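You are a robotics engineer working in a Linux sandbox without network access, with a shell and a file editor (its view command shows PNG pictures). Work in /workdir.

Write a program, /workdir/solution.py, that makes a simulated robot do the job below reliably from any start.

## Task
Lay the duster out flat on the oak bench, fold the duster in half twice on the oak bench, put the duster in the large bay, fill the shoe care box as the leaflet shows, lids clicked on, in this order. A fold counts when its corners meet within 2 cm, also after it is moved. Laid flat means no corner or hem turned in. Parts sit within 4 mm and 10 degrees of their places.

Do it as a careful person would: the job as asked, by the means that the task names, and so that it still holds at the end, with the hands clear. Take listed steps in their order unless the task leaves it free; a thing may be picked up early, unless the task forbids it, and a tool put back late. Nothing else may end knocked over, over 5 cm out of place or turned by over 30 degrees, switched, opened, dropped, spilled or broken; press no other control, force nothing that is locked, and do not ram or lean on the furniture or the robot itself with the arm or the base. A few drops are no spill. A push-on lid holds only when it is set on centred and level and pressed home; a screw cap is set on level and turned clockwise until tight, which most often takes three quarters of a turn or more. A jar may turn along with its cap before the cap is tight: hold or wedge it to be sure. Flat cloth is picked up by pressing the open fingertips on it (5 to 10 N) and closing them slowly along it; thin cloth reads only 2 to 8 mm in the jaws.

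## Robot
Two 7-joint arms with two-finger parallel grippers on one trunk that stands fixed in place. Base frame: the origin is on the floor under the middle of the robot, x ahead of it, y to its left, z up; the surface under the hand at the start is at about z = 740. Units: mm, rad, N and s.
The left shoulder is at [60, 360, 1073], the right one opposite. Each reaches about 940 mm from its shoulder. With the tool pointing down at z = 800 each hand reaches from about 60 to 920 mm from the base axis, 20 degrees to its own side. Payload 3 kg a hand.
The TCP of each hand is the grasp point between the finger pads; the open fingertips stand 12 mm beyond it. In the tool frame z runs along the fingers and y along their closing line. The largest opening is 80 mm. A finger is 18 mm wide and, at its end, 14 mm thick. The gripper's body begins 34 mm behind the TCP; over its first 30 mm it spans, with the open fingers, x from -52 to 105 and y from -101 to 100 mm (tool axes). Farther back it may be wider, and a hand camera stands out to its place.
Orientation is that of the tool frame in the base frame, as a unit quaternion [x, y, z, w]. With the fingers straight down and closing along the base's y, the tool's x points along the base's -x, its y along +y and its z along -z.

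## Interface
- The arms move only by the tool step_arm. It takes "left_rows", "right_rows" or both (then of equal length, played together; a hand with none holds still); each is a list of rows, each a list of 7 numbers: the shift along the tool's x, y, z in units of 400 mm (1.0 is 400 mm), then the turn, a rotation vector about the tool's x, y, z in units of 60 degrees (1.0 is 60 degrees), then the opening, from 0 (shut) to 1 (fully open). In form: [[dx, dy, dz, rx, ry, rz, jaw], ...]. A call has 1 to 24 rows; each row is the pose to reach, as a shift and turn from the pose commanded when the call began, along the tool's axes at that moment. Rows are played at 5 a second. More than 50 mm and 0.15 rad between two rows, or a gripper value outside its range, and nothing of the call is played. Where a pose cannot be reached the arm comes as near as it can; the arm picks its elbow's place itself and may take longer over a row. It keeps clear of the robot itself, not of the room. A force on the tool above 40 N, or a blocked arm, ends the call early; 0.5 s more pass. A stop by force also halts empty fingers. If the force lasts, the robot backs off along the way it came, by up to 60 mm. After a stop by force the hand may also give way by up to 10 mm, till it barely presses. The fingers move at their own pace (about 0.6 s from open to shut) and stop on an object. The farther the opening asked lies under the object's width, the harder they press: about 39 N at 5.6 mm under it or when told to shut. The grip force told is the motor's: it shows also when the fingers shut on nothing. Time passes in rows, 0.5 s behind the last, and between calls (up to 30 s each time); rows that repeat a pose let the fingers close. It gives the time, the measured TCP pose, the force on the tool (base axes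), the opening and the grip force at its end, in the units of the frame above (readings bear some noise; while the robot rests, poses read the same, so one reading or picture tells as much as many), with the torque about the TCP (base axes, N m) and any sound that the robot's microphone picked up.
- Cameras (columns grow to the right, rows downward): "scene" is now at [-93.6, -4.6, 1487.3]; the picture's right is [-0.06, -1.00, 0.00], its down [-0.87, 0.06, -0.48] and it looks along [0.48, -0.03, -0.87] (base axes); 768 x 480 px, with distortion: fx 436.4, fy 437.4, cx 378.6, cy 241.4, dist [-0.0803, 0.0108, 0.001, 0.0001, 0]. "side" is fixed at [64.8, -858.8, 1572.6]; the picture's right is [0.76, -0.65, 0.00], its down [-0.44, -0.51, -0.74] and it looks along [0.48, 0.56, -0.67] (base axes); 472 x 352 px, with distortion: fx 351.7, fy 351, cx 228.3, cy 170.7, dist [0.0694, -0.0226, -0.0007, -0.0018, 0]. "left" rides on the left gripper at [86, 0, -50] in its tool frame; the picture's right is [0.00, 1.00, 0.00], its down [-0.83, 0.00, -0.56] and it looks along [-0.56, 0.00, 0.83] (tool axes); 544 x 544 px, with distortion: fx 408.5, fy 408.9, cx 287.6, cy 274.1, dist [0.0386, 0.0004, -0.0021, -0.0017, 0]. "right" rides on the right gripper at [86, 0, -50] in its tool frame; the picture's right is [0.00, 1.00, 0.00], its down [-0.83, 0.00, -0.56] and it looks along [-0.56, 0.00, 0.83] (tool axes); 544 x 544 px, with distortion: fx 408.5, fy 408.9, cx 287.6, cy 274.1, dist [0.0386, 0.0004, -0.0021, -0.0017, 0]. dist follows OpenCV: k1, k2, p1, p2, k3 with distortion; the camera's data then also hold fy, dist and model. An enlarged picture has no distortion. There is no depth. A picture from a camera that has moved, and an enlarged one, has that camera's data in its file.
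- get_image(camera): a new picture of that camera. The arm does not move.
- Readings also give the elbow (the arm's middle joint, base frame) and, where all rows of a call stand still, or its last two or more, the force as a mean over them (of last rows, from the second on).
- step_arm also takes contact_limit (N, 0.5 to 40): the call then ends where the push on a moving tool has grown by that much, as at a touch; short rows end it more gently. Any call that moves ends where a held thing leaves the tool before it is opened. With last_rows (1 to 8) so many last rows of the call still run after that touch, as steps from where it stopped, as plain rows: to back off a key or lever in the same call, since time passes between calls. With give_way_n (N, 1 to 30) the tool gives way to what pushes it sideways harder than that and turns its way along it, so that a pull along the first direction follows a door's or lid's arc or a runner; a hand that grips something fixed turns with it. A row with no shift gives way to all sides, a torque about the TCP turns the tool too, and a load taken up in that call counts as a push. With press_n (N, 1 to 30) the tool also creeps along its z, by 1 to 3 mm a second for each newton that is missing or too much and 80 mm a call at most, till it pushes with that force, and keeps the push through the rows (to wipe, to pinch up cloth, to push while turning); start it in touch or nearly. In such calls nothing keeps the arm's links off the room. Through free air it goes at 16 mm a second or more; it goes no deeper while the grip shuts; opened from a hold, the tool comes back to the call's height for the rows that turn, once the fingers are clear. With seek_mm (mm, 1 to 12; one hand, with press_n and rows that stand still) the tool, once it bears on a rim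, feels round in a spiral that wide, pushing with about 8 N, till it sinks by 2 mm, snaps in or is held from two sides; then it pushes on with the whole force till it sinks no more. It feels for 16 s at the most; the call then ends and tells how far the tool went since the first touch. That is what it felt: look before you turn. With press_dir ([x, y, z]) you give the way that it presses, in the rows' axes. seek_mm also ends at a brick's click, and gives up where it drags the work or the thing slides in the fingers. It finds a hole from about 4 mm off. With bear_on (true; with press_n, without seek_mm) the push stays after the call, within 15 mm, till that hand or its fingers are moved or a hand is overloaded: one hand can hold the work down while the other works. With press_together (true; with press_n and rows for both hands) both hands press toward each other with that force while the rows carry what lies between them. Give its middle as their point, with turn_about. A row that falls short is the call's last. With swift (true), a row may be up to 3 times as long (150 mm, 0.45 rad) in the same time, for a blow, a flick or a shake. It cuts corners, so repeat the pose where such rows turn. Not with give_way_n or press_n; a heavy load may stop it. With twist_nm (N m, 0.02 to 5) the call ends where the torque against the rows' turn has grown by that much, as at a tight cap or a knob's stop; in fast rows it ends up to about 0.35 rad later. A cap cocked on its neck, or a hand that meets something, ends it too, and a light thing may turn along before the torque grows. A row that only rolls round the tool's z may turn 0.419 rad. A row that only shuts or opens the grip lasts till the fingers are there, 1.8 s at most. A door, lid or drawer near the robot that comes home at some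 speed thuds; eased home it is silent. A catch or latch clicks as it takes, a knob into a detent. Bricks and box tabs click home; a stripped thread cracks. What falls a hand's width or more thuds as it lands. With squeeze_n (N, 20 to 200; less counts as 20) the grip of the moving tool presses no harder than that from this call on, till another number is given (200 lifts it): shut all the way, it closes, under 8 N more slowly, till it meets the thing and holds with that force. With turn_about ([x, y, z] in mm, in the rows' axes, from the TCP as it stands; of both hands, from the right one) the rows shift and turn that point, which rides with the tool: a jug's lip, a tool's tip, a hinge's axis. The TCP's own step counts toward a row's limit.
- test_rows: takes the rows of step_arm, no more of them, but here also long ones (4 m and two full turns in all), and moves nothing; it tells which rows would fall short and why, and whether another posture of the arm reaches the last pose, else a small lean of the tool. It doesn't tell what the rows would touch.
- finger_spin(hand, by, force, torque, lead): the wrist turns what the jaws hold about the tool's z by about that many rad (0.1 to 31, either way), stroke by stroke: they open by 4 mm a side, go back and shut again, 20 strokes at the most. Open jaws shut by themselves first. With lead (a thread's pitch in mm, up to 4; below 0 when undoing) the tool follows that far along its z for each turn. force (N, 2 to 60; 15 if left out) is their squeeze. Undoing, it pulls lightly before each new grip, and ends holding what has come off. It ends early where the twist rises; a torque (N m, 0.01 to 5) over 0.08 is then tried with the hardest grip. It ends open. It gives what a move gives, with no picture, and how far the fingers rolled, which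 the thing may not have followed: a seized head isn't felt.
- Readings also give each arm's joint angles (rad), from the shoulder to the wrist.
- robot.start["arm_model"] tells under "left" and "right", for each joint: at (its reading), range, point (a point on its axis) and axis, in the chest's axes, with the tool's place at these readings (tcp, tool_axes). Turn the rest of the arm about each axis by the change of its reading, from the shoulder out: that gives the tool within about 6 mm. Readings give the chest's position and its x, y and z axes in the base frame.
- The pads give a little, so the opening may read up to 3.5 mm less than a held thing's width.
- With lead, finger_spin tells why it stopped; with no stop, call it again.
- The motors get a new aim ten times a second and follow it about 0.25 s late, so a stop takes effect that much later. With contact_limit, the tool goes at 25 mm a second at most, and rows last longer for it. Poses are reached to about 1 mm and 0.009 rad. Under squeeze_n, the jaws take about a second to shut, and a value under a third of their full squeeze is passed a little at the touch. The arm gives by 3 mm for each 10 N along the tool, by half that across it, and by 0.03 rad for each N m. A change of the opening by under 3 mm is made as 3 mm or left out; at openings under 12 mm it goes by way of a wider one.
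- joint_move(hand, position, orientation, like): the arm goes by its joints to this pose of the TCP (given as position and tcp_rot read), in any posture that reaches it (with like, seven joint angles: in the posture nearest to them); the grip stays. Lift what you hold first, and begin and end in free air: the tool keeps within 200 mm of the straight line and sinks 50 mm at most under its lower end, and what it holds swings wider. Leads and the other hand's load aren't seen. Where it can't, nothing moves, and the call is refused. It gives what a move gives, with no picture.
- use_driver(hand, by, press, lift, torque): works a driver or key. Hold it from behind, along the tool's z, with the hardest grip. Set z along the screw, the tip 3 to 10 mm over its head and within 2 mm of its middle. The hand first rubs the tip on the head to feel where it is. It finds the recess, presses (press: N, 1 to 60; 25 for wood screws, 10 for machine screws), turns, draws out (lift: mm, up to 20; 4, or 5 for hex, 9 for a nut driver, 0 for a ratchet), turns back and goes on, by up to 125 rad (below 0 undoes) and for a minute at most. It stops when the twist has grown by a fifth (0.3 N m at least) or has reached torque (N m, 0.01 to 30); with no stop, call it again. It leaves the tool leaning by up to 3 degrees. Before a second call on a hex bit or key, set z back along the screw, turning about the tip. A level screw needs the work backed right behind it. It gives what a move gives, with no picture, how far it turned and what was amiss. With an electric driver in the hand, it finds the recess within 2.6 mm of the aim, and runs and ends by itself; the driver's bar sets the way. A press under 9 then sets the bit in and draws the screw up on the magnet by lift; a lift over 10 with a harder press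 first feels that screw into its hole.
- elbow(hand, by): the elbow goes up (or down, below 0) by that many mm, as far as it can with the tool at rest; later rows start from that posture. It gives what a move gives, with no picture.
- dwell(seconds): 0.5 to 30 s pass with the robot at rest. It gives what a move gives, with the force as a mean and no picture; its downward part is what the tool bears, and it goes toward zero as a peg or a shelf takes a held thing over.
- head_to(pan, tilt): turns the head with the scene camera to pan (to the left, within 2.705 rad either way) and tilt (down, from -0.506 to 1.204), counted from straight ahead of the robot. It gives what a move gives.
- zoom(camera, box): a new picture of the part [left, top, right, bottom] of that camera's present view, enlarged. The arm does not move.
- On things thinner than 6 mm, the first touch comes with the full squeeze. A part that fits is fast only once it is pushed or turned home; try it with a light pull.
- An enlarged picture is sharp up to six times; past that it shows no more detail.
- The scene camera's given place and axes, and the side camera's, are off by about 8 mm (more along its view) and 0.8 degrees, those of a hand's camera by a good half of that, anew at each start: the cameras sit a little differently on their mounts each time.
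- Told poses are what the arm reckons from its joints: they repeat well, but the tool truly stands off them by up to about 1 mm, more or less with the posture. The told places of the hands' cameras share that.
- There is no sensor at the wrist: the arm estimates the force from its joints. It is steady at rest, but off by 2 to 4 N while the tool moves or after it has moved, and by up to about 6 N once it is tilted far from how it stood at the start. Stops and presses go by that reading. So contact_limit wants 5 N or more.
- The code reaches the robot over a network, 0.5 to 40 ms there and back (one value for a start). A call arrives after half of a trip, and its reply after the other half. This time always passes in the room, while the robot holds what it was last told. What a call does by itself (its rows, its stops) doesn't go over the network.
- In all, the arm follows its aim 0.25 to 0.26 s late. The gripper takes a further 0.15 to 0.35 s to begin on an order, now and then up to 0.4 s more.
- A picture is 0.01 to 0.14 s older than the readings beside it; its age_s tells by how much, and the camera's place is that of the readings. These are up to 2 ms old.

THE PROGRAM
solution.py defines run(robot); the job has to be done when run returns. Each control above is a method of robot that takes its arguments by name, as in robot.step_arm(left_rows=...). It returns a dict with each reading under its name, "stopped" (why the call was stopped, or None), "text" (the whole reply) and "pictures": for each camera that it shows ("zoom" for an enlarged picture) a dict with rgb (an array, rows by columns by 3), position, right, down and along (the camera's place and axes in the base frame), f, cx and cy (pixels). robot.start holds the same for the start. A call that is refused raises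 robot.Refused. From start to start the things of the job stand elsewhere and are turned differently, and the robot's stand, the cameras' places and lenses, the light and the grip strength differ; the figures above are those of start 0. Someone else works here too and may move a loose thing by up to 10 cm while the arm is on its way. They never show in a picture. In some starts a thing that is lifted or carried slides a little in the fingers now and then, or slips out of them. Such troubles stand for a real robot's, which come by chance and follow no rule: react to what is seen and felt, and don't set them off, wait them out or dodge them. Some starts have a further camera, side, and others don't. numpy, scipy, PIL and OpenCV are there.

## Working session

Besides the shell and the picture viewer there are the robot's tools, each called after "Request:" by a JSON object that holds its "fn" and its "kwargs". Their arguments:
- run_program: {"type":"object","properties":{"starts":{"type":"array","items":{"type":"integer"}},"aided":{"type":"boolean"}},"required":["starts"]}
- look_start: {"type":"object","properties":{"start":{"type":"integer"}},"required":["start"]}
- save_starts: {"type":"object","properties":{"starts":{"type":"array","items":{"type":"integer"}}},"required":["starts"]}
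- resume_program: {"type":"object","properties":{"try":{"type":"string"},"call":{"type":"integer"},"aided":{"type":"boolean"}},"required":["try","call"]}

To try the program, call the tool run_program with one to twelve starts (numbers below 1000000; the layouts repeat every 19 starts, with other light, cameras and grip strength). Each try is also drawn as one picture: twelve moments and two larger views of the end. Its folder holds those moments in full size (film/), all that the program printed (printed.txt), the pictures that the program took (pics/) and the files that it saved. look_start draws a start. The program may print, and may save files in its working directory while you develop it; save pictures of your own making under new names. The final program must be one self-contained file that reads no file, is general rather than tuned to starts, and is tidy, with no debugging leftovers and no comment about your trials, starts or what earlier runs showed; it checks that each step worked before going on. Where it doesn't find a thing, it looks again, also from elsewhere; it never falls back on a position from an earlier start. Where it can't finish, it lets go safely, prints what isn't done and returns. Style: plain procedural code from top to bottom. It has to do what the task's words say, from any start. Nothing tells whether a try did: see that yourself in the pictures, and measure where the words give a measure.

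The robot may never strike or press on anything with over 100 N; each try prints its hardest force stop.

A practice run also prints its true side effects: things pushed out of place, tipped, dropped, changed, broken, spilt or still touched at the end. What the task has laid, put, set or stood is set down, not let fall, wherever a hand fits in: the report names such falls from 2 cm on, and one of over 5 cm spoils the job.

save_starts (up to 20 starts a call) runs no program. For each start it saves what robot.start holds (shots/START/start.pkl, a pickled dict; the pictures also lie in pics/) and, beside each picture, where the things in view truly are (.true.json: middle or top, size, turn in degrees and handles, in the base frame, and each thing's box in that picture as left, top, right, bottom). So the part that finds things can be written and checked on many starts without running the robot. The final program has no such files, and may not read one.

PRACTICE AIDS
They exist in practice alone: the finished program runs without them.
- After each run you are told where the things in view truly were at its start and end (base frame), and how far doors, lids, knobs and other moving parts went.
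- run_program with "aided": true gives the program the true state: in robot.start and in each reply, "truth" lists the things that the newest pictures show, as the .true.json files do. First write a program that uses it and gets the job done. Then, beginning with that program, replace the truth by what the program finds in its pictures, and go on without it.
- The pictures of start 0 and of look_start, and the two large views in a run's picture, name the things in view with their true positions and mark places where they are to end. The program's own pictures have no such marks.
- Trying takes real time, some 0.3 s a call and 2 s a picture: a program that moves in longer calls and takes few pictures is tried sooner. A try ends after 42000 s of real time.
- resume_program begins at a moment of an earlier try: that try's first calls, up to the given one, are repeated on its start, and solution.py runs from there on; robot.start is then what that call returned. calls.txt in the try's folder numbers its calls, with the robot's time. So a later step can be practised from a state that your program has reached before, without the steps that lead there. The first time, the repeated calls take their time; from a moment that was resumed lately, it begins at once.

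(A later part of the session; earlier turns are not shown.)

Request:
{"fn": "run_program", "kwargs": {"starts": [247,248,249,250,251,252,253,254,256,258,259,262], "aided": true}}

```text
start 247: the program ran to its end; ended at 192 s after 131 calls; force stops 0; side effects: none; picture: runs/055_start247/film.png
truly, at the start (base frame, mm): duster middle [439.0, -38.0, 758.0], its own corners [[504.0, -127.0, 757.0], [449.0, -74.0, 741.0], [364.0, -21.0, 741.0], [402.0, -136.0, 746.0]], 27% lying open; oak bench top [645.0, -62.0, 740.0], turned -90.0 degrees; large bay top [488.0, -406.0, 748.0], turned -96.0 degrees; shoe care box middle [550.0, -412.0, 758.0], turned -96.0 degrees; polish tin middle [471.0, 247.0, 755.0], turned -94.0 degrees; polish tin middle [482.0, 397.0, 755.0], turned -94.0 degrees; polish tin middle [476.0, 322.0, 755.0], turned -94.0 degrees; polish dauber middle [692.0, 326.0, 790.0], turned -94.0 degrees; polish dauber middle [697.0, 386.0, 790.0], turned -94.0 degrees; shining brush middle [631.0, 270.0, 763.0], turned -94.0 degrees; polish lid middle [561.0, 316.0, 750.0], turned -94.0 degrees; polish lid middle [555.0, 241.0, 750.0], turned -94.0 degrees; polish lid middle [567.0, 390.0, 750.0], turned -94.0 degrees; shoe care leaflet middle [775.0, -62.0, 873.0], turned -90.0 degrees; polish tray middle [576.0, 315.0, 756.0], turned -94.0 degrees; ironing press plug middle [1105.0, 190.0, 928.0], turned 90.0 degrees
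truly, at the end (base frame, mm): duster middle [399.0, -431.0, 753.0], its own corners [[353.0, -337.0, 749.0], [336.0, -360.0, 749.0], [336.0, -361.0, 751.0], [369.0, -338.0, 750.0]], 28% lying open; oak bench top [645.0, -62.0, 740.0], turned -90.0 degrees; large bay top [393.0, -436.0, 748.0], turned -95.0 degrees; shoe care box middle [455.0, -442.0, 758.0], turned -95.0 degrees; polish tin middle [471.0, 247.0, 755.0], turned -94.0 degrees; polish tin middle [482.0, 397.0, 755.0], turned -94.0 degrees; polish tin middle [476.0, 322.0, 755.0], turned -94.0 degrees; polish dauber middle [692.0, 326.0, 790.0], turned -94.0 degrees; polish dauber middle [697.0, 386.0, 790.0], turned -94.0 degrees; shining brush middle [631.0, 270.0, 763.0], turned -94.0 degrees; polish lid middle [561.0, 316.0, 750.0], turned -94.0 degrees; polish lid middle [555.0, 241.0, 750.0], turned -94.0 degrees; polish lid middle [567.0, 390.0, 750.0], turned -94.0 degrees; polish tray middle [576.0, 315.0, 756.0], turned -94.0 degrees; yellow t-shirt middle [742.0, 549.0, 772.0], its own corners (two of the hem, then the upper outer ends) [[821.0, 553.0, 741.0], [749.0, 545.0, 741.0], [693.0, 648.0, 741.0], [796.0, 472.0, 741.0]], the middle of its top edge [658.0, 572.0, 745.0], 20% lying open

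start 248: the program ran to its end; ended at 184 s after 135 calls; force stops 0; side effects: none; picture: runs/055_start248/film.png
truly, at the start (base frame, mm): duster middle [539.0, -138.0, 758.0], its own corners [[604.0, -227.0, 757.0], [549.0, -174.0, 741.0], [464.0, -121.0, 741.0], [502.0, -236.0, 746.0]], 27% lying open; oak bench top [745.0, -162.0, 740.0], turned -90.0 degrees; large bay top [546.0, -499.0, 748.0], turned -82.0 degrees; shoe care box middle [608.0, -490.0, 758.0], turned -82.0 degrees; polish tin middle [563.0, 116.0, 755.0], turned -91.0 degrees; polish tin middle [564.0, 266.0, 755.0], turned -91.0 degrees; polish tin middle [564.0, 191.0, 755.0], turned -91.0 degrees; polish dauber middle [779.0, 209.0, 790.0], turned -91.0 degrees; polish dauber middle [779.0, 269.0, 790.0], turned -91.0 degrees; shining brush middle [721.0, 149.0, 763.0], turned -91.0 degrees; polish lid middle [649.0, 190.0, 750.0], turned -91.0 degrees; polish lid middle [648.0, 115.0, 750.0], turned -91.0 degrees; polish lid middle [649.0, 265.0, 750.0], turned -91.0 degrees; polish tray middle [664.0, 190.0, 756.0], turned -91.0 degrees; yellow t-shirt middle [842.0, 449.0, 772.0], its own corners (two of the hem, then the upper outer ends) [[921.0, 453.0, 741.0], [849.0, 445.0, 741.0], [793.0, 547.0, 741.0], [897.0, 372.0, 741.0]], the middle of its top edge [758.0, 471.0, 745.0], 20% lying open; shoe care leaflet middle [884.0, -172.0, 873.0], turned -92.0 degrees
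truly, at the end (base frame, mm): duster middle [545.0, -505.0, 752.0], its own corners [[469.0, -445.0, 750.0], [467.0, -447.0, 749.0], [465.0, -447.0, 751.0], [469.0, -446.0, 752.0]], 26% lying open; oak bench top [745.0, -162.0, 740.0], turned -90.0 degrees; large bay top [546.0, -499.0, 748.0], turned -82.0 degrees; shoe care box middle [608.0, -490.0, 758.0], turned -82.0 degrees; polish tin middle [563.0, 116.0, 755.0], turned -91.0 degrees; polish tin middle [564.0, 266.0, 755.0], turned -91.0 degrees; polish tin middle [564.0, 191.0, 755.0], turned -91.0 degrees; polish dauber middle [779.0, 209.0, 790.0], turned -91.0 degrees; polish dauber middle [779.0, 269.0, 790.0], turned -91.0 degrees; shining brush middle [721.0, 149.0, 763.0], turned -91.0 degrees; polish lid middle [649.0, 190.0, 750.0], turned -91.0 degrees; polish lid middle [648.0, 115.0, 750.0], turned -91.0 degrees; polish lid middle [649.0, 265.0, 750.0], turned -91.0 degrees; polish tray middle [664.0, 190.0, 756.0], turned -91.0 degrees

start 249: the program ran to its end; ended at 195 s after 139 calls; force stops 0; side effects: none; picture: runs/055_start249/film.png
truly, at the start (base frame, mm): duster middle [539.0, 62.0, 758.0], its own corners [[604.0, -27.0, 757.0], [549.0, 26.0, 741.0], [464.0, 79.0, 741.0], [502.0, -36.0, 746.0]], 27% lying open; oak bench top [745.0, 38.0, 740.0], turned -90.0 degrees; large bay top [617.0, -260.0, 748.0], turned -98.0 degrees; shoe care box middle [679.0, -268.0, 758.0], turned -98.0 degrees; polish tin middle [560.0, 293.0, 755.0], turned -90.0 degrees; polish tin middle [560.0, 443.0, 755.0], turned -90.0 degrees; polish tin middle [560.0, 368.0, 755.0], turned -90.0 degrees; polish dauber middle [775.0, 388.0, 790.0], turned -90.0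 degrees; polish dauber middle [775.0, 448.0, 790.0], turned -90.0 degrees; shining brush middle [718.0, 328.0, 763.0], turned -90.0 degrees; polish lid middle [645.0, 368.0, 750.0], turned -90.0 degrees; polish lid middle [645.0, 293.0, 750.0], turned -90.0 degrees; polish lid middle [645.0, 443.0, 750.0], turned -90.0 degrees; shoe care leaflet middle [875.0, 38.0, 873.0], turned -90.0 degrees
truly, at the end (base frame, mm): duster middle [619.0, -262.0, 752.0], its own corners [[557.0, -185.0, 751.0], [558.0, -186.0, 749.0], [558.0, -185.0, 754.0], [558.0, -185.0, 752.0]], 26% lying open; oak bench top [745.0, 38.0, 740.0], turned -90.0 degrees; large bay top [617.0, -260.0, 748.0], turned -98.0 degrees; shoe care box middle [679.0, -268.0, 758.0], turned -98.0 degrees; polish tin middle [560.0, 293.0, 755.0], turned -90.0 degrees; polish tin middle [560.0, 443.0, 755.0], turned -90.0 degrees; polish tin middle [560.0, 368.0, 755.0], turned -90.0 degrees; polish dauber middle [775.0, 388.0, 790.0], turned -90.0 degrees; polish dauber middle [775.0, 448.0, 790.0], turned -90.0 degrees; shining brush middle [718.0, 328.0, 763.0], turned -90.0 degrees; polish lid middle [645.0, 368.0, 750.0], turned -90.0 degrees; polish lid middle [645.0, 293.0, 750.0], turned -90.0 degrees; polish lid middle [645.0, 443.0, 750.0], turned -90.0 degrees; polish tray middle [660.0, 368.0, 756.0], turned -90.0 degrees

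start 250: the program ran to its end; ended at 185 s after 131 calls; force stops 0; side effects: none; picture: runs/055_start250/film.png
truly, at the start (base frame, mm): duster middle [539.0, -38.0, 758.0], its own corners [[604.0, -127.0, 757.0], [549.0, -74.0, 741.0], [464.0, -21.0, 741.0], [502.0, -136.0, 746.0]], 27% lying open; oak bench top [745.0, -62.0, 740.0], turned -90.0 degrees; large bay top [568.0, -354.0, 748.0], turned -105.0 degrees; shoe care box middle [629.0, -370.0, 758.0], turned -105.0 degrees; polish tin middle [574.0, 218.0, 755.0], turned -91.0 degrees; polish tin middle [576.0, 368.0, 755.0], turned -91.0 degrees; polish tin middle [575.0, 293.0, 755.0], turned -91.0 degrees; polish dauber middle [790.0, 310.0, 790.0], turned -91.0 degrees; polish dauber middle [791.0, 370.0, 790.0], turned -91.0 degrees; shining brush middle [733.0, 251.0, 763.0], turned -91.0 degrees; polish lid middle [660.0, 292.0, 750.0], turned -91.0 degrees; polish lid middle [659.0, 217.0, 750.0], turned -91.0 degrees; polish lid middle [661.0, 367.0, 750.0], turned -91.0 degrees; polish tray middle [675.0, 292.0, 756.0], turned -91.0 degrees; shoe care leaflet middle [875.0, -62.0, 873.0], turned -90.0 degrees
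truly, at the end (base frame, mm): duster middle [579.0, -350.0, 753.0], its own corners [[546.0, -251.0, 751.0], [535.0, -266.0, 749.0], [537.0, -269.0, 755.0], [554.0, -254.0, 754.0]], 27% lying open; oak bench top [745.0, -62.0, 740.0], turned -90.0 degrees; large bay top [568.0, -354.0, 748.0], turned -105.0 degrees; shoe care box middle [629.0, -370.0, 758.0], turned -105.0 degrees; polish tin middle [574.0, 218.0, 755.0], turned -91.0 degrees; polish tin middle [576.0, 368.0, 755.0], turned -91.0 degrees; polish tin middle [575.0, 293.0, 755.0], turned -91.0 degrees; polish dauber middle [790.0, 310.0, 790.0], turned -91.0 degrees; polish dauber middle [791.0, 370.0, 790.0], turned -91.0 degrees; shining brush middle [733.0, 251.0, 763.0], turned -91.0 degrees; polish lid middle [660.0, 292.0, 750.0], turned -91.0 degrees; polish lid middle [659.0, 217.0, 750.0], turned -91.0 degrees; polish lid middle [661.0, 367.0, 750.0], turned -91.0 degrees; polish tray middle [675.0, 292.0, 756.0], turned -91.0 degrees

start 251: the program ran to its end; ended at 183 s after 131 calls; force stops 1, the hardest at 40 N; side effects: none; picture: runs/055_start251/film.png
truly, at the start (base frame, mm): duster middle [489.0, 12.0, 758.0], its own corners [[554.0, -77.0, 757.0], [499.0, -24.0, 741.0], [414.0, 29.0, 741.0], [452.0, -86.0, 746.0]], 27% lying open; oak bench top [695.0, -12.0, 740.0], turned -90.0 degrees; large bay top [537.0, -342.0, 748.0], turned -97.0 degrees; shoe care box middle [599.0, -350.0, 758.0], turned -97.0 degrees; polish tin middle [510.0, 244.0, 755.0], turned -90.0 degrees; polish tin middle [510.0, 394.0, 755.0], turned -90.0 degrees; polish tin middle [510.0, 319.0, 755.0], turned -90.0 degrees; polish dauber middle [725.0, 339.0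, 790.0], turned -90.0 degrees; polish dauber middle [725.0, 399.0, 790.0], turned -90.0 degrees; shining brush middle [668.0, 279.0, 763.0], turned -90.0 degrees; polish lid middle [595.0, 319.0, 750.0], turned -90.0 degrees; polish lid middle [595.0, 244.0, 750.0], turned -90.0 degrees; polish lid middle [595.0, 394.0, 750.0], turned -90.0 degrees; polish tray middle [610.0, 319.0, 756.0], turned -90.0 degrees; shoe care leaflet middle [825.0, -12.0, 873.0], turned -90.0 degrees
truly, at the end (base frame, mm): duster middle [539.0, -340.0, 752.0], its own corners [[492.0, -251.0, 749.0], [481.0, -268.0, 749.0], [469.0, -273.0, 750.0], [489.0, -255.0, 749.0]], 28% lying open; oak bench top [695.0, -12.0, 740.0], turned -90.0 degrees; large bay top [537.0, -342.0, 748.0], turned -97.0 degrees; shoe care box middle [599.0, -350.0, 758.0], turned -97.0 degrees; polish tin middle [510.0, 244.0, 755.0], turned -90.0 degrees; polish tin middle [510.0, 394.0, 755.0], turned -90.0 degrees; polish tin middle [510.0, 319.0, 755.0], turned -90.0 degrees; polish dauber middle [725.0, 339.0, 790.0], turned -90.0 degrees; polish dauber middle [725.0, 399.0, 790.0], turned -90.0 degrees; shining brush middle [668.0, 279.0, 763.0], turned -90.0 degrees; polish lid middle [595.0, 319.0, 750.0], turned -90.0 degrees; polish lid middle [595.0, 244.0, 750.0], turned -90.0 degrees; polish lid middle [595.0, 394.0, 750.0], turned -90.0 degrees; polish tray middle [610.0, 319.0, 756.0], turned -90.0 degrees

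start 252: the program ran to its end; ended at 184 s after 131 calls; force stops 0; side effects: none; picture: runs/055_start252/film.png
truly, at the start (base frame, mm): duster middle [489.0, 62.0, 758.0], its own corners [[554.0, -27.0, 757.0], [499.0, 26.0, 741.0], [414.0, 79.0, 741.0], [452.0, -36.0, 746.0]], 27% lying open; oak bench top [695.0, 38.0, 740.0], turned -90.0 degrees; large bay top [540.0, -303.0, 748.0], turned -97.0 degrees; shoe care box middle [602.0, -311.0, 758.0], turned -97.0 degrees; polish tin middle [507.0, 316.0, 755.0], turned -95.0 degrees; polish tin middle [520.0, 466.0, 755.0], turned -95.0 degrees; polish tin middle [513.0, 391.0, 755.0], turned -95.0 degrees; polish dauber middle [729.0, 392.0, 790.0], turned -95.0 degrees; polish dauber middle [734.0, 452.0, 790.0], turned -95.0 degrees; shining brush middle [667.0, 338.0, 763.0], turned -95.0 degrees; polish lid middle [598.0, 384.0, 750.0], turned -95.0 degrees; polish lid middle [591.0, 309.0, 750.0], turned -95.0 degrees; polish lid middle [605.0, 458.0, 750.0], turned -95.0 degrees; polish tray middle [613.0, 382.0, 756.0], turned -95.0 degrees; shoe care leaflet middle [825.0, 38.0, 873.0], turned -90.0 degrees
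truly, at the end (base frame, mm): duster middle [543.0, -306.0, 752.0], its own corners [[483.0, -228.0, 752.0], [485.0, -229.0, 749.0], [483.0, -225.0, 754.0], [485.0, -225.0, 753.0]], 26% lying open; oak bench top [695.0, 38.0, 740.0], turned -90.0 degrees; large bay top [540.0, -303.0, 748.0], turned -97.0 degrees; shoe care box middle [602.0, -311.0, 758.0], turned -97.0 degrees; polish tin middle [507.0, 316.0, 755.0], turned -95.0 degrees; polish tin middle [520.0, 466.0, 755.0], turned -95.0 degrees; polish tin middle [513.0, 391.0, 755.0], turned -95.0 degrees; polish dauber middle [729.0, 392.0, 790.0], turned -95.0 degrees; polish dauber middle [734.0, 452.0, 790.0], turned -95.0 degrees; shining brush middle [667.0, 338.0, 763.0], turned -95.0 degrees; polish lid middle [598.0, 384.0, 750.0], turned -95.0 degrees; polish lid middle [591.0, 309.0, 750.0], turned -95.0 degrees; polish lid middle [605.0, 458.0, 750.0], turned -95.0 degrees; polish tray middle [613.0, 382.0, 756.0], turned -95.0 degrees

start 253: the program ran to its end; ended at 89 s after 64 calls; force stops 2, the hardest at 58 N; side effects: sc cloth is still touched; picture: runs/055_start253/film.png
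truly, at the start (base frame, mm): duster middle [439.0, 12.0, 758.0], its own corners [[504.0, -77.0, 757.0], [449.0, -24.0, 741.0], [364.0, 29.0, 741.0], [402.0, -86.0, 746.0]], 27% lying open; oak bench top [645.0, -12.0, 740.0], turned -90.0 degrees; large bay top [481.0, -314.0, 748.0], turned -121.0 degrees; shoe care box middle [535.0, -346.0, 758.0], turned -121.0 degrees; polish tin middle [474.0, 269.0, 755.0], turned -90.0 degrees; polish tin middle [473.0, 419.0, 755.0], turned -90.0 degrees; polish tin middle [473.0, 344.0, 755.0], turned -90.0 degrees; polish dauber middle [688.0, 366.0, 790.0], turned -90.0 degrees; polish dauber middle [688.0, 426.0, 790.0], turned -90.0 degrees; shining brush middle [632.0, 305.0, 763.0], turned -90.0 degrees; polish lid middle [558.0, 344.0, 750.0], turned -90.0 degrees; polish lid middle [559.0, 269.0, 750.0], turned -90.0 degrees; polish lid middle [558.0, 419.0, 750.0], turned -90.0 degrees; polish tray middle [573.0, 345.0, 756.0], turned -90.0 degrees; shoe care leaflet middle [775.0, -12.0, 873.0], turned -90.0 degrees
truly, at the end (base frame, mm): duster middle [367.0, 43.0, 807.0], its own corners [[467.0, 190.0, 743.0], [325.0, 190.0, 907.0], [327.0, -126.0, 922.0], [469.0, -93.0, 741.0]], 48% lying open; oak bench top [645.0, -12.0, 740.0], turned -90.0 degrees; large bay top [481.0, -314.0, 748.0], turned -121.0 degrees; shoe care box middle [535.0, -346.0, 758.0], turned -121.0 degrees; polish tin middle [474.0, 269.0, 755.0], turned -90.0 degrees; polish tin middle [473.0, 419.0, 755.0], turned -90.0 degrees; polish tin middle [473.0, 344.0, 755.0], turned -90.0 degrees; polish dauber middle [688.0, 366.0, 790.0], turned -90.0 degrees; polish dauber middle [688.0, 426.0, 790.0], turned -90.0 degrees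; shining brush middle [632.0, 305.0, 763.0], turned -90.0 degrees; polish lid middle [558.0, 344.0, 750.0], turned -90.0 degrees; polish lid middle [559.0, 269.0, 750.0], turned -90.0 degrees; polish lid middle [558.0, 419.0, 750.0], turned -90.0 degrees; polish tray middle [573.0, 345.0, 756.0], turned -90.0 degrees

start 254: the program ran to its end; ended at 193 s after 143 calls; force stops 0; side effects: none; picture: runs/055_start254/film.png
truly, at the start (base frame, mm): duster middle [439.0, -38.0, 758.0], its own corners [[504.0, -127.0, 757.0], [449.0, -74.0, 741.0], [364.0, -21.0, 741.0], [402.0, -136.0, 746.0]], 27% lying open; oak bench top [645.0, -62.0, 740.0], turned -90.0 degrees; large bay top [466.0, -317.0, 748.0], turned -117.0 degrees; shoe care box middle [522.0, -345.0, 758.0], turned -117.0 degrees; polish tin middle [493.0, 231.0, 755.0], turned -91.0 degrees; polish tin middle [494.0, 381.0, 755.0], turned -91.0 degrees; polish tin middle [493.0, 306.0, 755.0], turned -91.0 degrees; polish dauber middle [709.0, 324.0, 790.0], turned -91.0 degrees; polish dauber middle [709.0, 384.0, 790.0], turned -91.0 degrees; shining brush middle [651.0, 264.0, 763.0], turned -91.0 degrees; polish lid middle [578.0, 305.0, 750.0], turned -91.0 degrees; polish lid middle [578.0, 230.0, 750.0], turned -91.0 degrees; polish lid middle [579.0, 380.0, 750.0], turned -91.0 degrees; polish tray middle [593.0, 305.0, 756.0], turned -91.0 degrees; shoe care leaflet middle [781.0, -58.0, 873.0], turned -90.0 degrees; yellow t-shirt middle [742.0, 549.0, 772.0], its own corners (two of the hem, then the upper outer ends) [[821.0, 553.0, 741.0], [749.0, 545.0, 741.0], [693.0, 648.0, 741.0], [796.0, 472.0, 741.0]], the middle of its top edge [658.0, 572.0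, 745.0], 20% lying open
truly, at the end (base frame, mm): duster middle [472.0, -315.0, 753.0], its own corners [[465.0, -220.0, 753.0], [446.0, -224.0, 749.0], [437.0, -225.0, 761.0], [470.0, -238.0, 752.0]], 28% lying open; oak bench top [645.0, -62.0, 740.0], turned -90.0 degrees; large bay top [466.0, -317.0, 748.0], turned -117.0 degrees; shoe care box middle [522.0, -345.0, 758.0], turned -117.0 degrees; polish tin middle [493.0, 231.0, 755.0], turned -91.0 degrees; polish tin middle [494.0, 381.0, 755.0], turned -91.0 degrees; polish tin middle [493.0, 306.0, 755.0], turned -91.0 degrees; polish dauber middle [709.0, 324.0, 790.0], turned -91.0 degrees; polish dauber middle [709.0, 384.0, 790.0], turned -91.0 degrees; shining brush middle [651.0, 264.0, 763.0], turned -91.0 degrees; polish lid middle [578.0, 305.0, 750.0], turned -91.0 degrees; polish lid middle [578.0, 230.0, 750.0], turned -91.0 degrees; polish lid middle [579.0, 380.0, 750.0], turned -91.0 degrees; polish tray middle [593.0, 305.0, 756.0], turned -91.0 degrees; yellow t-shirt middle [742.0, 549.0, 772.0], its own corners (two of the hem, then the upper outer ends) [[821.0, 553.0, 741.0], [749.0, 545.0, 741.0], [693.0, 648.0, 741.0], [796.0, 472.0, 741.0]], the middle of its top edge [658.0, 572.0, 745.0], 20% lying open

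start 256: the program ran to its end; ended at 87 s after 64 calls; force stops 2, the hardest at 46 N; side effects: sc cloth is still touched; picture: runs/055_start256/film.png
truly, at the start (base frame, mm): duster middle [489.0, 62.0, 758.0], its own corners [[554.0, -27.0, 757.0], [499.0, 26.0, 741.0], [414.0, 79.0, 741.0], [452.0, -36.0, 746.0]], 27% lying open; oak bench top [695.0, 38.0, 740.0], turned -90.0 degrees; large bay top [555.0, -264.0, 748.0], turned -121.0 degrees; shoe care box middle [609.0, -296.0, 758.0], turned -121.0 degrees; polish tin middle [538.0, 334.0, 755.0], turned -93.0 degrees; polish tin middle [546.0, 484.0, 755.0], turned -93.0 degrees; polish tin middle [542.0, 409.0, 755.0], turned -93.0 degrees; polish dauber middle [758.0, 418.0, 790.0], turned -93.0 degrees; polish dauber middle [761.0, 478.0, 790.0], turned -93.0 degrees; shining brush middle [698.0, 361.0, 763.0], turned -93.0 degrees; polish lid middle [627.0, 405.0, 750.0], turned -93.0 degrees; polish lid middle [623.0, 330.0, 750.0], turned -93.0 degrees; polish lid middle [631.0, 480.0, 750.0], turned -93.0 degrees; shoe care leaflet middle [835.0, 43.0, 873.0], turned -90.0 degrees; polish tray middle [642.0, 404.0, 756.0], turned -93.0 degrees
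truly, at the end (base frame, mm): duster middle [419.0, 38.0, 804.0], its own corners [[515.0, 185.0, 741.0], [380.0, 180.0, 909.0], [377.0, -128.0, 921.0], [519.0, -100.0, 741.0]], 48% lying open; oak bench top [695.0, 38.0, 740.0], turned -90.0 degrees; large bay top [555.0, -264.0, 748.0], turned -121.0 degrees; shoe care box middle [609.0, -296.0, 758.0], turned -121.0 degrees; polish tin middle [538.0, 334.0, 755.0], turned -93.0 degrees; polish tin middle [546.0, 484.0, 755.0], turned -93.0 degrees; polish tin middle [542.0, 409.0, 755.0], turned -93.0 degrees; polish dauber middle [758.0, 418.0, 790.0], turned -93.0 degrees; polish dauber middle [761.0, 478.0, 790.0], turned -93.0 degrees; shining brush middle [698.0, 361.0, 763.0], turned -93.0 degrees; polish lid middle [627.0, 405.0, 750.0], turned -93.0 degrees; polish lid middle [623.0, 330.0, 750.0], turned -93.0 degrees; polish lid middle [631.0, 480.0, 750.0], turned -93.0 degrees; polish tray middle [642.0, 404.0, 756.0], turned -93.0 degrees

start 258: the program ran to its end; ended at 214 s after 154 calls; force stops 0; side effects: none; picture: runs/055_start258/film.png
truly, at the start (base frame, mm): duster middle [439.0, -88.0, 758.0], its own corners [[504.0, -177.0, 757.0], [449.0, -124.0, 741.0], [364.0, -71.0, 741.0], [402.0, -186.0, 746.0]], 27% lying open; oak bench top [645.0, -112.0, 740.0], turned -90.0 degrees; large bay top [478.0, -354.0, 748.0], turned -117.0 degrees; shoe care box middle [534.0, -382.0, 758.0], turned -117.0 degrees; polish tin middle [478.0, 170.0, 755.0], turned -87.0 degrees; polish tin middle [470.0, 319.0, 755.0], turned -87.0 degrees; polish tin middle [474.0, 245.0, 755.0], turned -87.0 degrees; polish dauber middle [688.0, 276.0, 790.0], turned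 -87.0 degrees; polish dauber middle [685.0, 336.0, 790.0], turned -87.0 degrees; shining brush middle [634.0, 213.0, 763.0], turned -87.0 degrees; polish lid middle [559.0, 249.0, 750.0], turned -87.0 degrees; polish lid middle [563.0, 174.0, 750.0], turned -87.0 degrees; polish lid middle [555.0, 324.0, 750.0], turned -87.0 degrees; polish tray middle [574.0, 250.0, 756.0], turned -87.0 degrees; shoe care leaflet middle [775.0, -112.0, 873.0], turned -90.0 degrees; yellow t-shirt middle [742.0, 499.0, 772.0], its own corners (two of the hem, then the upper outer ends) [[821.0, 503.0, 741.0], [749.0, 495.0, 741.0], [693.0, 598.0, 741.0], [797.0, 422.0, 741.0]], the middle of its top edge [658.0, 522.0, 745.0], 20% lying open
truly, at the end (base frame, mm): duster middle [482.0, -351.0, 752.0], its own corners [[460.0, -252.0, 749.0], [448.0, -262.0, 749.0], [444.0, -263.0, 754.0], [463.0, -252.0, 750.0]], 27% lying open; oak bench top [645.0, -112.0, 740.0], turned -90.0 degrees; large bay top [478.0, -354.0, 748.0], turned -117.0 degrees; shoe care box middle [534.0, -382.0, 758.0], turned -117.0 degrees; polish tin middle [478.0, 170.0, 755.0], turned -87.0 degrees; polish tin middle [470.0, 319.0, 755.0], turned -87.0 degrees; polish tin middle [474.0, 245.0, 755.0], turned -87.0 degrees; polish dauber middle [688.0, 276.0, 790.0], turned -87.0 degrees; polish dauber middle [685.0, 336.0, 790.0], turned -87.0 degrees; shining brush middle [634.0, 213.0, 763.0], turned -87.0 degrees; polish lid middle [559.0, 249.0, 750.0], turned -87.0 degrees; polish lid middle [563.0, 174.0, 750.0], turned -87.0 degrees; polish lid middle [555.0, 324.0, 750.0], turned -87.0 degrees; polish tray middle [574.0, 250.0, 756.0], turned -87.0 degrees; yellow t-shirt middle [742.0, 499.0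, 772.0], its own corners (two of the hem, then the upper outer ends) [[821.0, 503.0, 741.0], [749.0, 495.0, 741.0], [693.0, 598.0, 741.0], [797.0, 422.0, 741.0]], the middle of its top edge [658.0, 522.0, 745.0], 20% lying open

start 259: the program ran to its end; ended at 202 s after 144 calls; force stops 0; side effects: none; picture: runs/055_start259/film.png
truly, at the start (base frame, mm): duster middle [439.0, -138.0, 758.0], its own corners [[504.0, -227.0, 757.0], [449.0, -174.0, 741.0], [364.0, -121.0, 741.0], [402.0, -236.0, 746.0]], 27% lying open; oak bench top [645.0, -162.0, 740.0], turned -90.0 degrees; large bay top [458.0, -450.0, 748.0], turned -115.0 degrees; shoe care box middle [515.0, -475.0, 758.0], turned -115.0 degrees; polish tin middle [458.0, 122.0, 755.0], turned -94.0 degrees; polish tin middle [469.0, 272.0, 755.0], turned -94.0 degrees; polish tin middle [464.0, 197.0, 755.0], turned -94.0 degrees; polish dauber middle [680.0, 201.0, 790.0], turned -94.0 degrees; polish dauber middle [684.0, 261.0, 790.0], turned -94.0 degrees; shining brush middle [618.0, 145.0, 763.0], turned -94.0 degrees; polish lid middle [549.0, 190.0, 750.0], turned -94.0 degrees; polish lid middle [543.0, 116.0, 750.0], turned -94.0 degrees; polish lid middle [554.0, 265.0, 750.0], turned -94.0 degrees; polish tray middle [563.0, 189.0, 756.0], turned -94.0 degrees; shoe care leaflet middle [788.0, -174.0, 873.0], turned -92.0 degrees
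truly, at the end (base frame, mm): duster middle [459.0, -453.0, 752.0], its own corners [[438.0, -361.0, 752.0], [432.0, -361.0, 749.0], [424.0, -359.0, 751.0], [427.0, -362.0, 749.0]], 27% lying open; oak bench top [645.0, -162.0, 740.0], turned -90.0 degrees; large bay top [458.0, -450.0, 748.0], turned -115.0 degrees; shoe care box middle [515.0, -475.0, 758.0], turned -115.0 degrees; polish tin middle [458.0, 122.0, 755.0], turned -94.0 degrees; polish tin middle [469.0, 272.0, 755.0], turned -94.0 degrees; polish tin middle [464.0, 197.0, 755.0], turned -94.0 degrees; polish dauber middle [680.0, 201.0, 790.0], turned -94.0 degrees; polish dauber middle [684.0, 261.0, 790.0], turned -94.0 degrees; shining brush middle [618.0, 145.0, 763.0], turned -94.0 degrees; polish lid middle [549.0, 190.0, 750.0], turned -94.0 degrees; polish lid middle [543.0, 116.0, 750.0], turned -94.0 degrees; polish lid middle [554.0, 265.0, 750.0], turned -94.0 degrees; yellow t-shirt middle [742.0, 449.0, 772.0], its own corners (two of the hem, then the upper outer ends) [[821.0, 453.0, 741.0], [749.0, 445.0, 741.0], [693.0, 548.0, 741.0], [797.0, 372.0, 741.0]], the middle of its top edge [658.0, 472.0, 745.0], 20% lying open; polish tray middle [563.0, 189.0, 756.0], turned -94.0 degrees

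start 262: the program ran to its end; ended at 217 s after 151 calls; force stops 0; side effects: none; picture: runs/055_start262/film.png
truly, at the start (base frame, mm): duster middle [589.0, 12.0, 758.0], its own corners [[654.0, -77.0, 757.0], [599.0, -23.0, 741.0], [514.0, 29.0, 741.0], [552.0, -86.0, 746.0]], 27% lying open; oak bench top [795.0, -12.0, 740.0], turned -90.0 degrees; large bay top [605.0, -251.0, 748.0], turned -112.0 degrees; shoe care box middle [664.0, -274.0, 758.0], turned -112.0 degrees; polish tin middle [608.0, 295.0, 755.0], turned -98.0 degrees; polish tin middle [629.0, 443.0, 755.0], turned -98.0 degrees; polish tin middle [619.0, 369.0, 755.0], turned -98.0 degrees; polish dauber middle [835.0, 359.0, 790.0], turned -98.0 degrees; polish dauber middle [843.0, 418.0, 790.0], turned -98.0 degrees; shining brush middle [770.0, 307.0, 763.0], turned -98.0 degrees; polish lid middle [703.0, 357.0, 750.0], turned -98.0 degrees; polish lid middle [692.0, 283.0, 750.0], turned -98.0 degrees; polish lid middle [713.0, 431.0, 750.0], turned -98.0 degrees; polish tray middle [718.0, 355.0, 756.0], turned -98.0 degrees
truly, at the end (base frame, mm): duster middle [605.0, -262.0, 752.0], its own corners [[572.0, -166.0, 751.0], [565.0, -178.0, 749.0], [563.0, -174.0, 756.0], [573.0, -167.0, 752.0]], 27% lying open; oak bench top [795.0, -12.0, 740.0], turned -90.0 degrees; large bay top [605.0, -251.0, 748.0], turned -112.0 degrees; shoe care box middle [664.0, -274.0, 758.0], turned -112.0 degrees; polish tin middle [608.0, 295.0, 755.0], turned -98.0 degrees; polish tin middle [629.0, 443.0, 755.0], turned -98.0 degrees; polish tin middle [619.0, 369.0, 755.0], turned -98.0 degrees; polish dauber middle [835.0, 359.0, 790.0], turned -98.0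 degrees; polish dauber middle [843.0, 418.0, 790.0], turned -98.0 degrees; shining brush middle [770.0, 307.0, 763.0], turned -98.0 degrees; polish lid middle [703.0, 357.0, 750.0], turned -98.0 degrees; polish lid middle [692.0, 283.0, 750.0], turned -98.0 degrees; polish lid middle [713.0, 431.0, 750.0], turned -98.0 degrees; polish tray middle [718.0, 355.0, 756.0], turned -98.0 degrees
```

```bash
cd /workdir; for s in 247 248 249 250 251 252 254 258 259 262; do echo "== $s"; grep FOLD1 runs/055_start$s/log.txt | tail -1 | cut -d' ' -f2-;  sed -n '/ M /,$p' runs/055_start$s/log.txt | grep -vE "TEXT|place|box\?|untwisted|END|slide from" | cut -d' ' -f2- | sed -E 's/pinched \[\[(right|left),\[[^]]*,([0-9.]*)\],([0-9.]*)\]\]/P\1 z\2 o\3/; s/pinched .*\],([0-9.]*)\],.*\],([0-9.]*)\]\]/P \1 \2/' | cut -c1-130 | uniq | head -22; done; for s in 253 256 251; do echo == $s; grep -B4 -A3 "TEXT stopped" runs/055_start$s/log.txt | cut -c1-200; done
```

```text
== 247
FOLD1 L[-4,-7,11] R[3,3,0][742,741] [[302,148,295,148],14,-1]
M 0 7 true-est 0.52
closed2 [T[118,-12,1],3[118,-7,1],2[-122,-22,1],B[-118,-17,13]]
P 4.5 4.6
hang [T[15,-14,35],3[4,7,23],2[-13,-15,21],B[-28,-10,39]]
half [T[90,-20,1],3[101,-4,3],2[99,-18,1],B[69,-27,1]]
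landed2 [T[115,-14,2],3[125,4,3],2[124,-10,1],B[96,-24,1]]
SPREAD 40/40[[-9,-17,-1],[-28,-28,-2],[-1,-14,-2]] z743 [[145,158,162,148],11,2]
SPREAD 40/40[[-11,-16,-1],[-30,-26,-2],[-1,-14,-2]] z743 [[141,180,168,155],13,80]
spine [0.06,0.35,0.00] 4.9
Pright z759.4 o1.9
box moved [455.1,-443.1,740.0,-5.6]
bay SPREAD 40/40[[-26,-31,1],[-25,-31,-1],[-1,-16,-1]] z750 [-76.6,-97.2] [102.1,93.7]
bay SPREAD 40/40[[-26,-31,1],[-25,-31,-1],[-1,-16,-1]] z750 [-76.1,-93.5] [101.6,93.8]
== 248
FOLD1 L[-1,-5,12] R[-2,7,0][741,741] [[300,146,290,146],11,-1]
M 1 7 true-est 3.1
closed2 [T[113,-21,1],3[113,-15,1],2[-112,-27,1],B[-111,-22,12]]
P 4.6 3.8
hang [T[15,-24,37],3[1,-14,34],2[-12,-22,35],B[-26,-14,40]]
half [T[96,-25,1],3[95,-20,1],2[92,-17,1],B[80,-23,1]]
landed2 [T[114,-24,1],3[114,-19,2],2[111,-17,1],B[100,-23,1]]
SPREAD 14/14[[0,-4,-1],[-14,-4,-1],[-3,2,-1]] z742 [[150,146,143,147],6,2]
SPREAD 15/15[[0,-5,-1],[-15,-4,-1],[-3,2,-1]] z742 [[154,148,154,149],7,98]
spine [-0.82,5.8,0.00] -359.2
Pright z760.1 o4.1
bay SPREAD 5/4[[0,-4,-1],[-1,-2,-3],[1,0,-2]] z752 [-75.6,-82.6] [75.8,72.7]
== 249
FOLD1 L[-4,-6,11] R[1,0,1][743,741] [[301,148,294,147],7,-1]
M 2 7 true-est 1.7
closed2 [T[116,-17,2],3[115,-17,1],2[-114,-21,1],B[-116,-15,13]]
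P 6.5 5.9
hang [T[4,-18,33],3[0,-15,32],2[-4,-19,32],B[-22,-9,32]]
half [T[94,-16,3],3[88,-17,2],2[81,-18,2],B[77,-16,1]]
landed2 [T[117,-16,4],3[115,-17,3],2[110,-19,2],B[107,-18,1]]
SPREAD 10/9[[0,0,2],[-9,-1,-2],[-5,-2,-1]] z743 [[146,147,146,148],3,1]
SPREAD 9/9[[0,1,2],[-8,-1,-2],[-4,-1,-1]] z743 [[147,147,148,149],10,82]
spine [-0.15,-1.1,0.00] -0.42
Pright z759.9 o4.1
bay SPREAD 5/1[[0,0,2],[-1,0,-3],[0,-1,-1]] z752 [-79.2,-102.5] [106.3,94.0]
bay SPREAD 5/1[[0,0,2],[-1,0,-3],[0,-1,-1]] z752 [-79.4,-102.2] [105.7,84.6]
bay SPREAD 5/1[[0,0,2],[-1,0,-3],[0,-1,-1]] z752 [-70.2,-81.4] [80.5,90.3]
== 250
FOLD1 L[6,-7,12] R[5,-4,5][741,741] [[301,146,294,147],7,1]
M 0 9 true-est 2.3
closed2 [T[115,-21,4],3[111,-23,1],2[-114,-23,1],B[-101,-18,13]]
P 7.7 6.6
hang [T[17,-20,38],3[5,-14,33],2[3,-26,32],B[-18,-20,52]]
half [T[90,-20,1],3[84,-18,2],2[82,-24,1],B[56,-28,1]]
landed2 [T[118,-16,3],3[116,-13,2],2[114,-19,1],B[90,-24,1]]
SPREAD 28/28[[1,-3,1],[-26,-11,-1],[-2,-6,-1]] z742 [[137,157,154,142],9,1]
SPREAD 28/28[[1,-2,1],[-25,-12,-1],[-2,-6,-1]] z742 [[142,154,155,151],8,74]
spine [0.18,0.65,0.00] 1.3
Pright z759.9 o2.1
bay SPREAD 23/23[[-19,-12,1],[-17,-15,-5],[1,-9,-3]] z754 [-77.4,-107.0] [108.0,95.9]
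bay SPREAD 23/23[[-19,-12,1],[-17,-15,-5],[1,-9,-3]] z754 [-77.2,-106.8] [106.9,95.2]
bay SPREAD 23/23[[-19,-12,1],[-17,-15,-5],[1,-9,-3]] z754 [-86.6,-106.3] [96.1,90.4]
== 251
FOLD1 L[4,-3,13] R[5,1,1][741,741] [[298,147,301,148],5,0]
M 1 9 true-est -0.53
closed2 [T[117,-21,2],3[114,-19,1],2[-120,-22,1],B[-113,-19,14]]
P 3.6 3.4
hang [T[18,-17,35],3[-8,-1,29],2[-10,-3,21],B[-30,-4,38]]
half [T[101,-18,1],3[94,-14,1],2[99,-6,1],B[59,-2,1]]
landed2 [T[117,-18,1],3[113,-14,1],2[119,-7,1],B[84,-3,1]]
SPREAD 38/38[[5,-4,0],[-29,12,0],[7,7,0]] z741 [[154,154,155,144],6,-1]
SPREAD 37/37[[5,-3,0],[-29,12,0],[6,7,0]] z741 [[148,151,156,155],13,84]
spine [-0.09,-0.91,0.00] 1.7
Pright z760.3 o2.1
bay SPREAD 32/32[[-20,-18,1],[-14,-7,0],[4,3,0]] z749 [-78.9,-104.6] [122.7,97.0]
bay SPREAD 32/32[[-20,-18,1],[-14,-7,0],[4,3,0]] z749 [-78.8,-103.9] [122.4,96.8]
bay SPREAD 32/32[[-20,-18,1],[-14,-7,0],[4,3,0]] z749 [-77.2,-77.4] [78.9,89.2]
== 252
FOLD1 L[-4,-7,11] R[0,3,0][741,741] [[299,145,289,148],6,-1]
M 2 9 true-est 2.3
closed2 [T[117,-20,2],3[116,-18,1],2[-113,-24,1],B[-114,-18,13]]
P 5.3 4.3
hang [T[12,-20,34],3[4,-14,30],2[-8,-19,34],B[-22,-9,36]]
half [T[94,-19,2],3[88,-17,2],2[80,-21,2],B[72,-18,1]]
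landed2 [T[119,-19,4],3[118,-16,3],2[110,-20,2],B[102,-18,1]]
SPREAD 17/17[[1,-2,1],[-16,-2,-2],[-8,-4,-1]] z743 [[146,146,148,149],3,1]
SPREAD 16/16[[1,-2,1],[-15,-2,-2],[-8,-4,-1]] z743 [[149,147,147,154],7,83]
spine [0.03,0.25,0.00] 0.11
Pright z760.1 o4.3
bay SPREAD 7/4[[0,-2,1],[-4,0,-4],[-3,-2,-1]] z753 [-73.4,-102.6] [106.0,97.3]
bay SPREAD 7/4[[0,-2,1],[-4,0,-4],[-3,-2,-1]] z753 [-73.2,-98.5] [105.8,97.3]
bay SPREAD 7/4[[0,-2,1],[-4,0,-4],[-3,-2,-1]] z753 [-69.0,-73.7] [78.4,99.5]
== 254
FOLD1 L[-2,-6,13] R[1,3,1][741,741] [[298,148,297,148],8,0]
M 1 7 true-est -0.99
closed2 [T[99,-31,1],3[114,-17,1],2[-122,-21,1],B[-118,-17,13]]
P 4.3 5.2
hang [T[10,-23,44],3[6,-4,27],2[-6,-4,19],B[-26,-8,35]]
half [T[86,-32,1],3[74,11,4],2[77,-7,3],B[72,-22,1]]
landed2 [T[100,-30,1],3[97,6,5],2[104,-12,1],B[97,-26,1]]
SPREAD 34/34[[7,-34,-4],[4,-31,-4],[8,-16,-3]] z745 [[155,158,148,144],9,5]
TUG
SPREAD 37/37[[8,-36,3],[3,-29,-3],[11,-15,-2]] z744 [[148,158,151,157],9,64]
spine [0.33,0.70,0.00] 0.43
Pright z760.0 o1.9
SPREAD 36/36[[4,-36,4],[2,-29,-3],[11,-15,-2]] z744 [[144,161,160,156],12,63]
spine [-0.35,-0.68,0.00] 2.7
Pright z760.5 o1.9
bay SPREAD 37/35[[-4,-35,9],[1,-28,-3],[14,-13,1]] z752 [-80.8,-87.5] [104.2,98.9]
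bay SPREAD 37/35[[-4,-35,9],[1,-28,-3],[14,-13,1]] z752 [-79.8,-100.4] [103.8,98.4]
bay SPREAD 37/35[[-4,-35,9],[1,-28,-3],[14,-13,1]] z752 [-73.5,-79.2] [83.4,84.5]
== 258
FOLD1 L[2,-7,12] R[2,1,3][741,741] [[301,146,299,148],13,0]
M 0 9 true-est 1.2
closed2 [T[115,-18,4],3[113,-17,1],2[-109,-30,1],B[-93,-26,15]]
P 5.1 3.1
hang [T[14,-17,36],3[1,-13,34],2[-6,-22,34],B[-22,-16,50]]
half [T[90,-20,3],3[89,-17,1],2[86,-19,1],B[66,-24,1]]
landed2 [T[116,-18,3],3[115,-15,1],2[113,-16,1],B[93,-22,1]]
SPREAD 23/23[[1,-3,1],[-22,-8,0],[-3,-1,0]] z741 [[149,155,155,150],7,2]
TUG
SPREAD 24/24[[1,-3,2],[-22,-8,0],[-3,-2,0]] z741 [[147,167,154,148],17,66]
spine [-0.82,-1.8,0.00] 2.0
Pright z763.2 o3.9
SPREAD 21/21[[-5,-6,3],[-19,-8,-1],[-2,-1,-1]] z742 [[149,173,149,146],11,66]
SPREAD 21/21[[-5,-6,3],[-19,-8,-1],[-2,-1,-1]] z742 [[149,173,149,145],11,65]
spine [-0.56,-1.2,0.00] 2.1
Pright z759.6 o2.0
bay SPREAD 22/22[[-19,-12,4],[-16,-9,-1],[-1,-3,-1]] z750 [-78.4,-79.4] [105.5,99.9]
bay SPREAD 22/22[[-19,-12,4],[-16,-9,-1],[-1,-3,-1]] z750 [-81.9,-88.5] [105.3,98.0]
bay SPREAD 22/22[[-19,-12,4],[-16,-9,-1],[-1,-3,-1]] z750 [-72.4,-81.6] [79.7,83.1]
== 259
FOLD1 L[2,-2,13] R[3,6,0][741,741] [[298,147,295,146],9,0]
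M 1 9 true-est 2.7
closed2 [T[118,-19,1],3[116,-13,1],2[-117,-23,1],B[-112,-22,14]]
P 4.6 4.1
hang [T[13,-21,36],3[1,-14,35],2[-8,-10,27],B[-26,-8,38]]
half [T[93,-27,1],3[93,-20,1],2[98,-7,1],B[83,-15,1]]
landed2 [T[115,-22,1],3[115,-17,1],2[119,-5,1],B[104,-13,1]]
SPREAD 17/17[[1,-5,0],[-11,3,0],[4,12,0]] z741 [[156,162,140,144],12,1]
TUG
SPREAD 18/18[[0,-5,0],[-12,3,0],[3,12,0]] z741 [[149,154,146,143],11,64]
spine [1.0,2.1,0.00] 0.43
Pright z760.5 o4.1
SPREAD 17/17[[0,-5,1],[-10,2,0],[3,12,0]] z741 [[143,154,149,148],6,64]
spine [0.57,1.2,0.00] 1.9
Pright z759.5 o4.3
bay SPREAD 14/14[[1,-4,2],[3,4,0],[5,10,3]] z749 [-75.3,-90.1] [106.9,81.8]
bay SPREAD 14/14[[1,-4,2],[3,4,0],[5,10,3]] z749 [-75.5,-102.1] [106.5,96.1]
bay SPREAD 14/14[[1,-4,2],[3,4,0],[5,10,3]] z749 [-73.6,-79.0] [79.5,72.0]
== 262
FOLD1 L[4,-2,13] R[7,-1,4][741,741] [[299,145,300,148],6,0]
M 2 9 true-est -0.50
closed2 [T[115,-24,4],3[108,-25,1],2[-109,-28,1],B[-101,-26,13]]
P 4.8 4.8
hang [T[16,-21,36],3[0,-16,33],2[-3,-21,33],B[-21,-18,48]]
half [T[89,-26,7],3[87,-22,2],2[82,-24,1],B[59,-30,1]]
landed2 [T[116,-22,5],3[114,-20,2],2[111,-22,1],B[88,-30,1]]
SPREAD 29/28[[1,-2,4],[-25,-12,-1],[-3,-2,-1]] z742 [[144,155,161,146],10,4]
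TUG
SPREAD 28/28[[1,-3,4],[-25,-11,-1],[-2,-2,-1]] z742 [[145,159,157,146],11,68]
spine [-0.12,-0.29,0.00] 1.5
Pright z760.6 o3.0
SPREAD 22/22[[0,-3,4],[-20,-9,-2],[-1,-2,-2]] z743 [[137,155,153,144],13,70]
SPREAD 23/23[[-1,-3,4],[-22,-8,-1],[-2,-1,-1]] z742 [[138,155,151,145],11,68]
spine [0.43,1.1,0.00] 6.4
Pright z762.4 o4.5
bay SPREAD 14/14[[-10,-7,4],[-13,-3,-3],[1,-1,-1]] z752 [-73.8,-100.3] [107.3,100.8]
bay SPREAD 14/14[[-10,-7,4],[-13,-3,-3],[1,-1,-1]] z752 [-74.2,-100.1] [107.2,100.8]
bay SPREAD 14/14[[-10,-7,4],[-13,-3,-3],[1,-1,-1]] z752 [-69.5,-89.2] [79.9,68.6]
== 253
56|77 OPEN 0.99 [[573,188,745],[280,179,741],[285,-115,747],[577,-96,741]] [[295,296,293,297],7,2]
58|80 corner left [280.3,180.3,742.0] true-est [c1[0,-1,-1]]
59|80 corner right [284.7,-113.5,742.0] true-est [c2[0,-2,5]]
62|86 pinched [[left,[292.4,166.1,754.2],2.6],[right,[296.4,-98.2,753.7],1.9]]
63|86   TEXT stopped in row 1 (left hand): the force on the tool passed its limit at 40 N (the readings are from after the stop); the commanded pose is now the measured one
64|89   TEXT stopped in row 7 (right hand): the force on the tool passed its limit at 58 N (the readings are from after the stop); the commanded pose is now the measured one
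64|89   miss left [-193.8,-197.1,-160.0] 1.4
64|89   miss right [-191.8,260.5,-157.1] 1.4
64|89 PRINT Stopped a hand ran into something
== 256
56|77 OPEN 0.99 [[633,181,741],[342,178,741],[340,-116,747],[633,-106,741]] [[296,296,292,296],4,0]
58|80 corner left [341.3,179.9,742.0] true-est [c1[1,-2,-1]]
59|80 corner right [338.3,-114.0,742.0] true-est [c2[2,-2,5]]
62|84 pinched [[left,[353.0,164.7,753.9],2.3],[right,[351.6,-99.5,753.7],1.9]]
63|85   TEXT stopped in row 1 (left hand): the force on the tool passed its limit at 40 N (the readings are from after the stop); the commanded pose is now the measured one
64|87   TEXT stopped in row 7 (left hand): the force on the tool passed its limit at 46 N (the readings are from after the stop); the commanded pose is now the measured one
64|87   miss left [-141.2,-193.8,-157.9] 1.4
64|87   miss right [-143.9,250.7,-158.5] 1.3
64|87 PRINT Stopped a hand ran into something
== 251
46|64 span 259.9
57|81 OPEN 1.0 [[624,162,742],[333,159,741],[332,-135,748],[624,-124,741]] [[299,299,291,297],6,1]
59|84 corner left [329.6,161.8,742.0] true-est [c1[3,-3,-1]]
60|84 corner right [330.0,-132.7,742.0] true-est [c2[2,-2,6]]
63|90   TEXT stopped in row 4 (left hand): the force on the tool passed its limit at 40 N (the readings are from after the stop); the commanded pose is now the measured one
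63|90 pinched [[left,[341.7,146.2,754.4],2.3],[right,[342.7,-117.0,757.0],1.8]]
66|93 corner left [604.2,164.8,742.0] true-est [c0[2,-2,0]]
66|93 guess left [-0.01,3.8,0.00]
```

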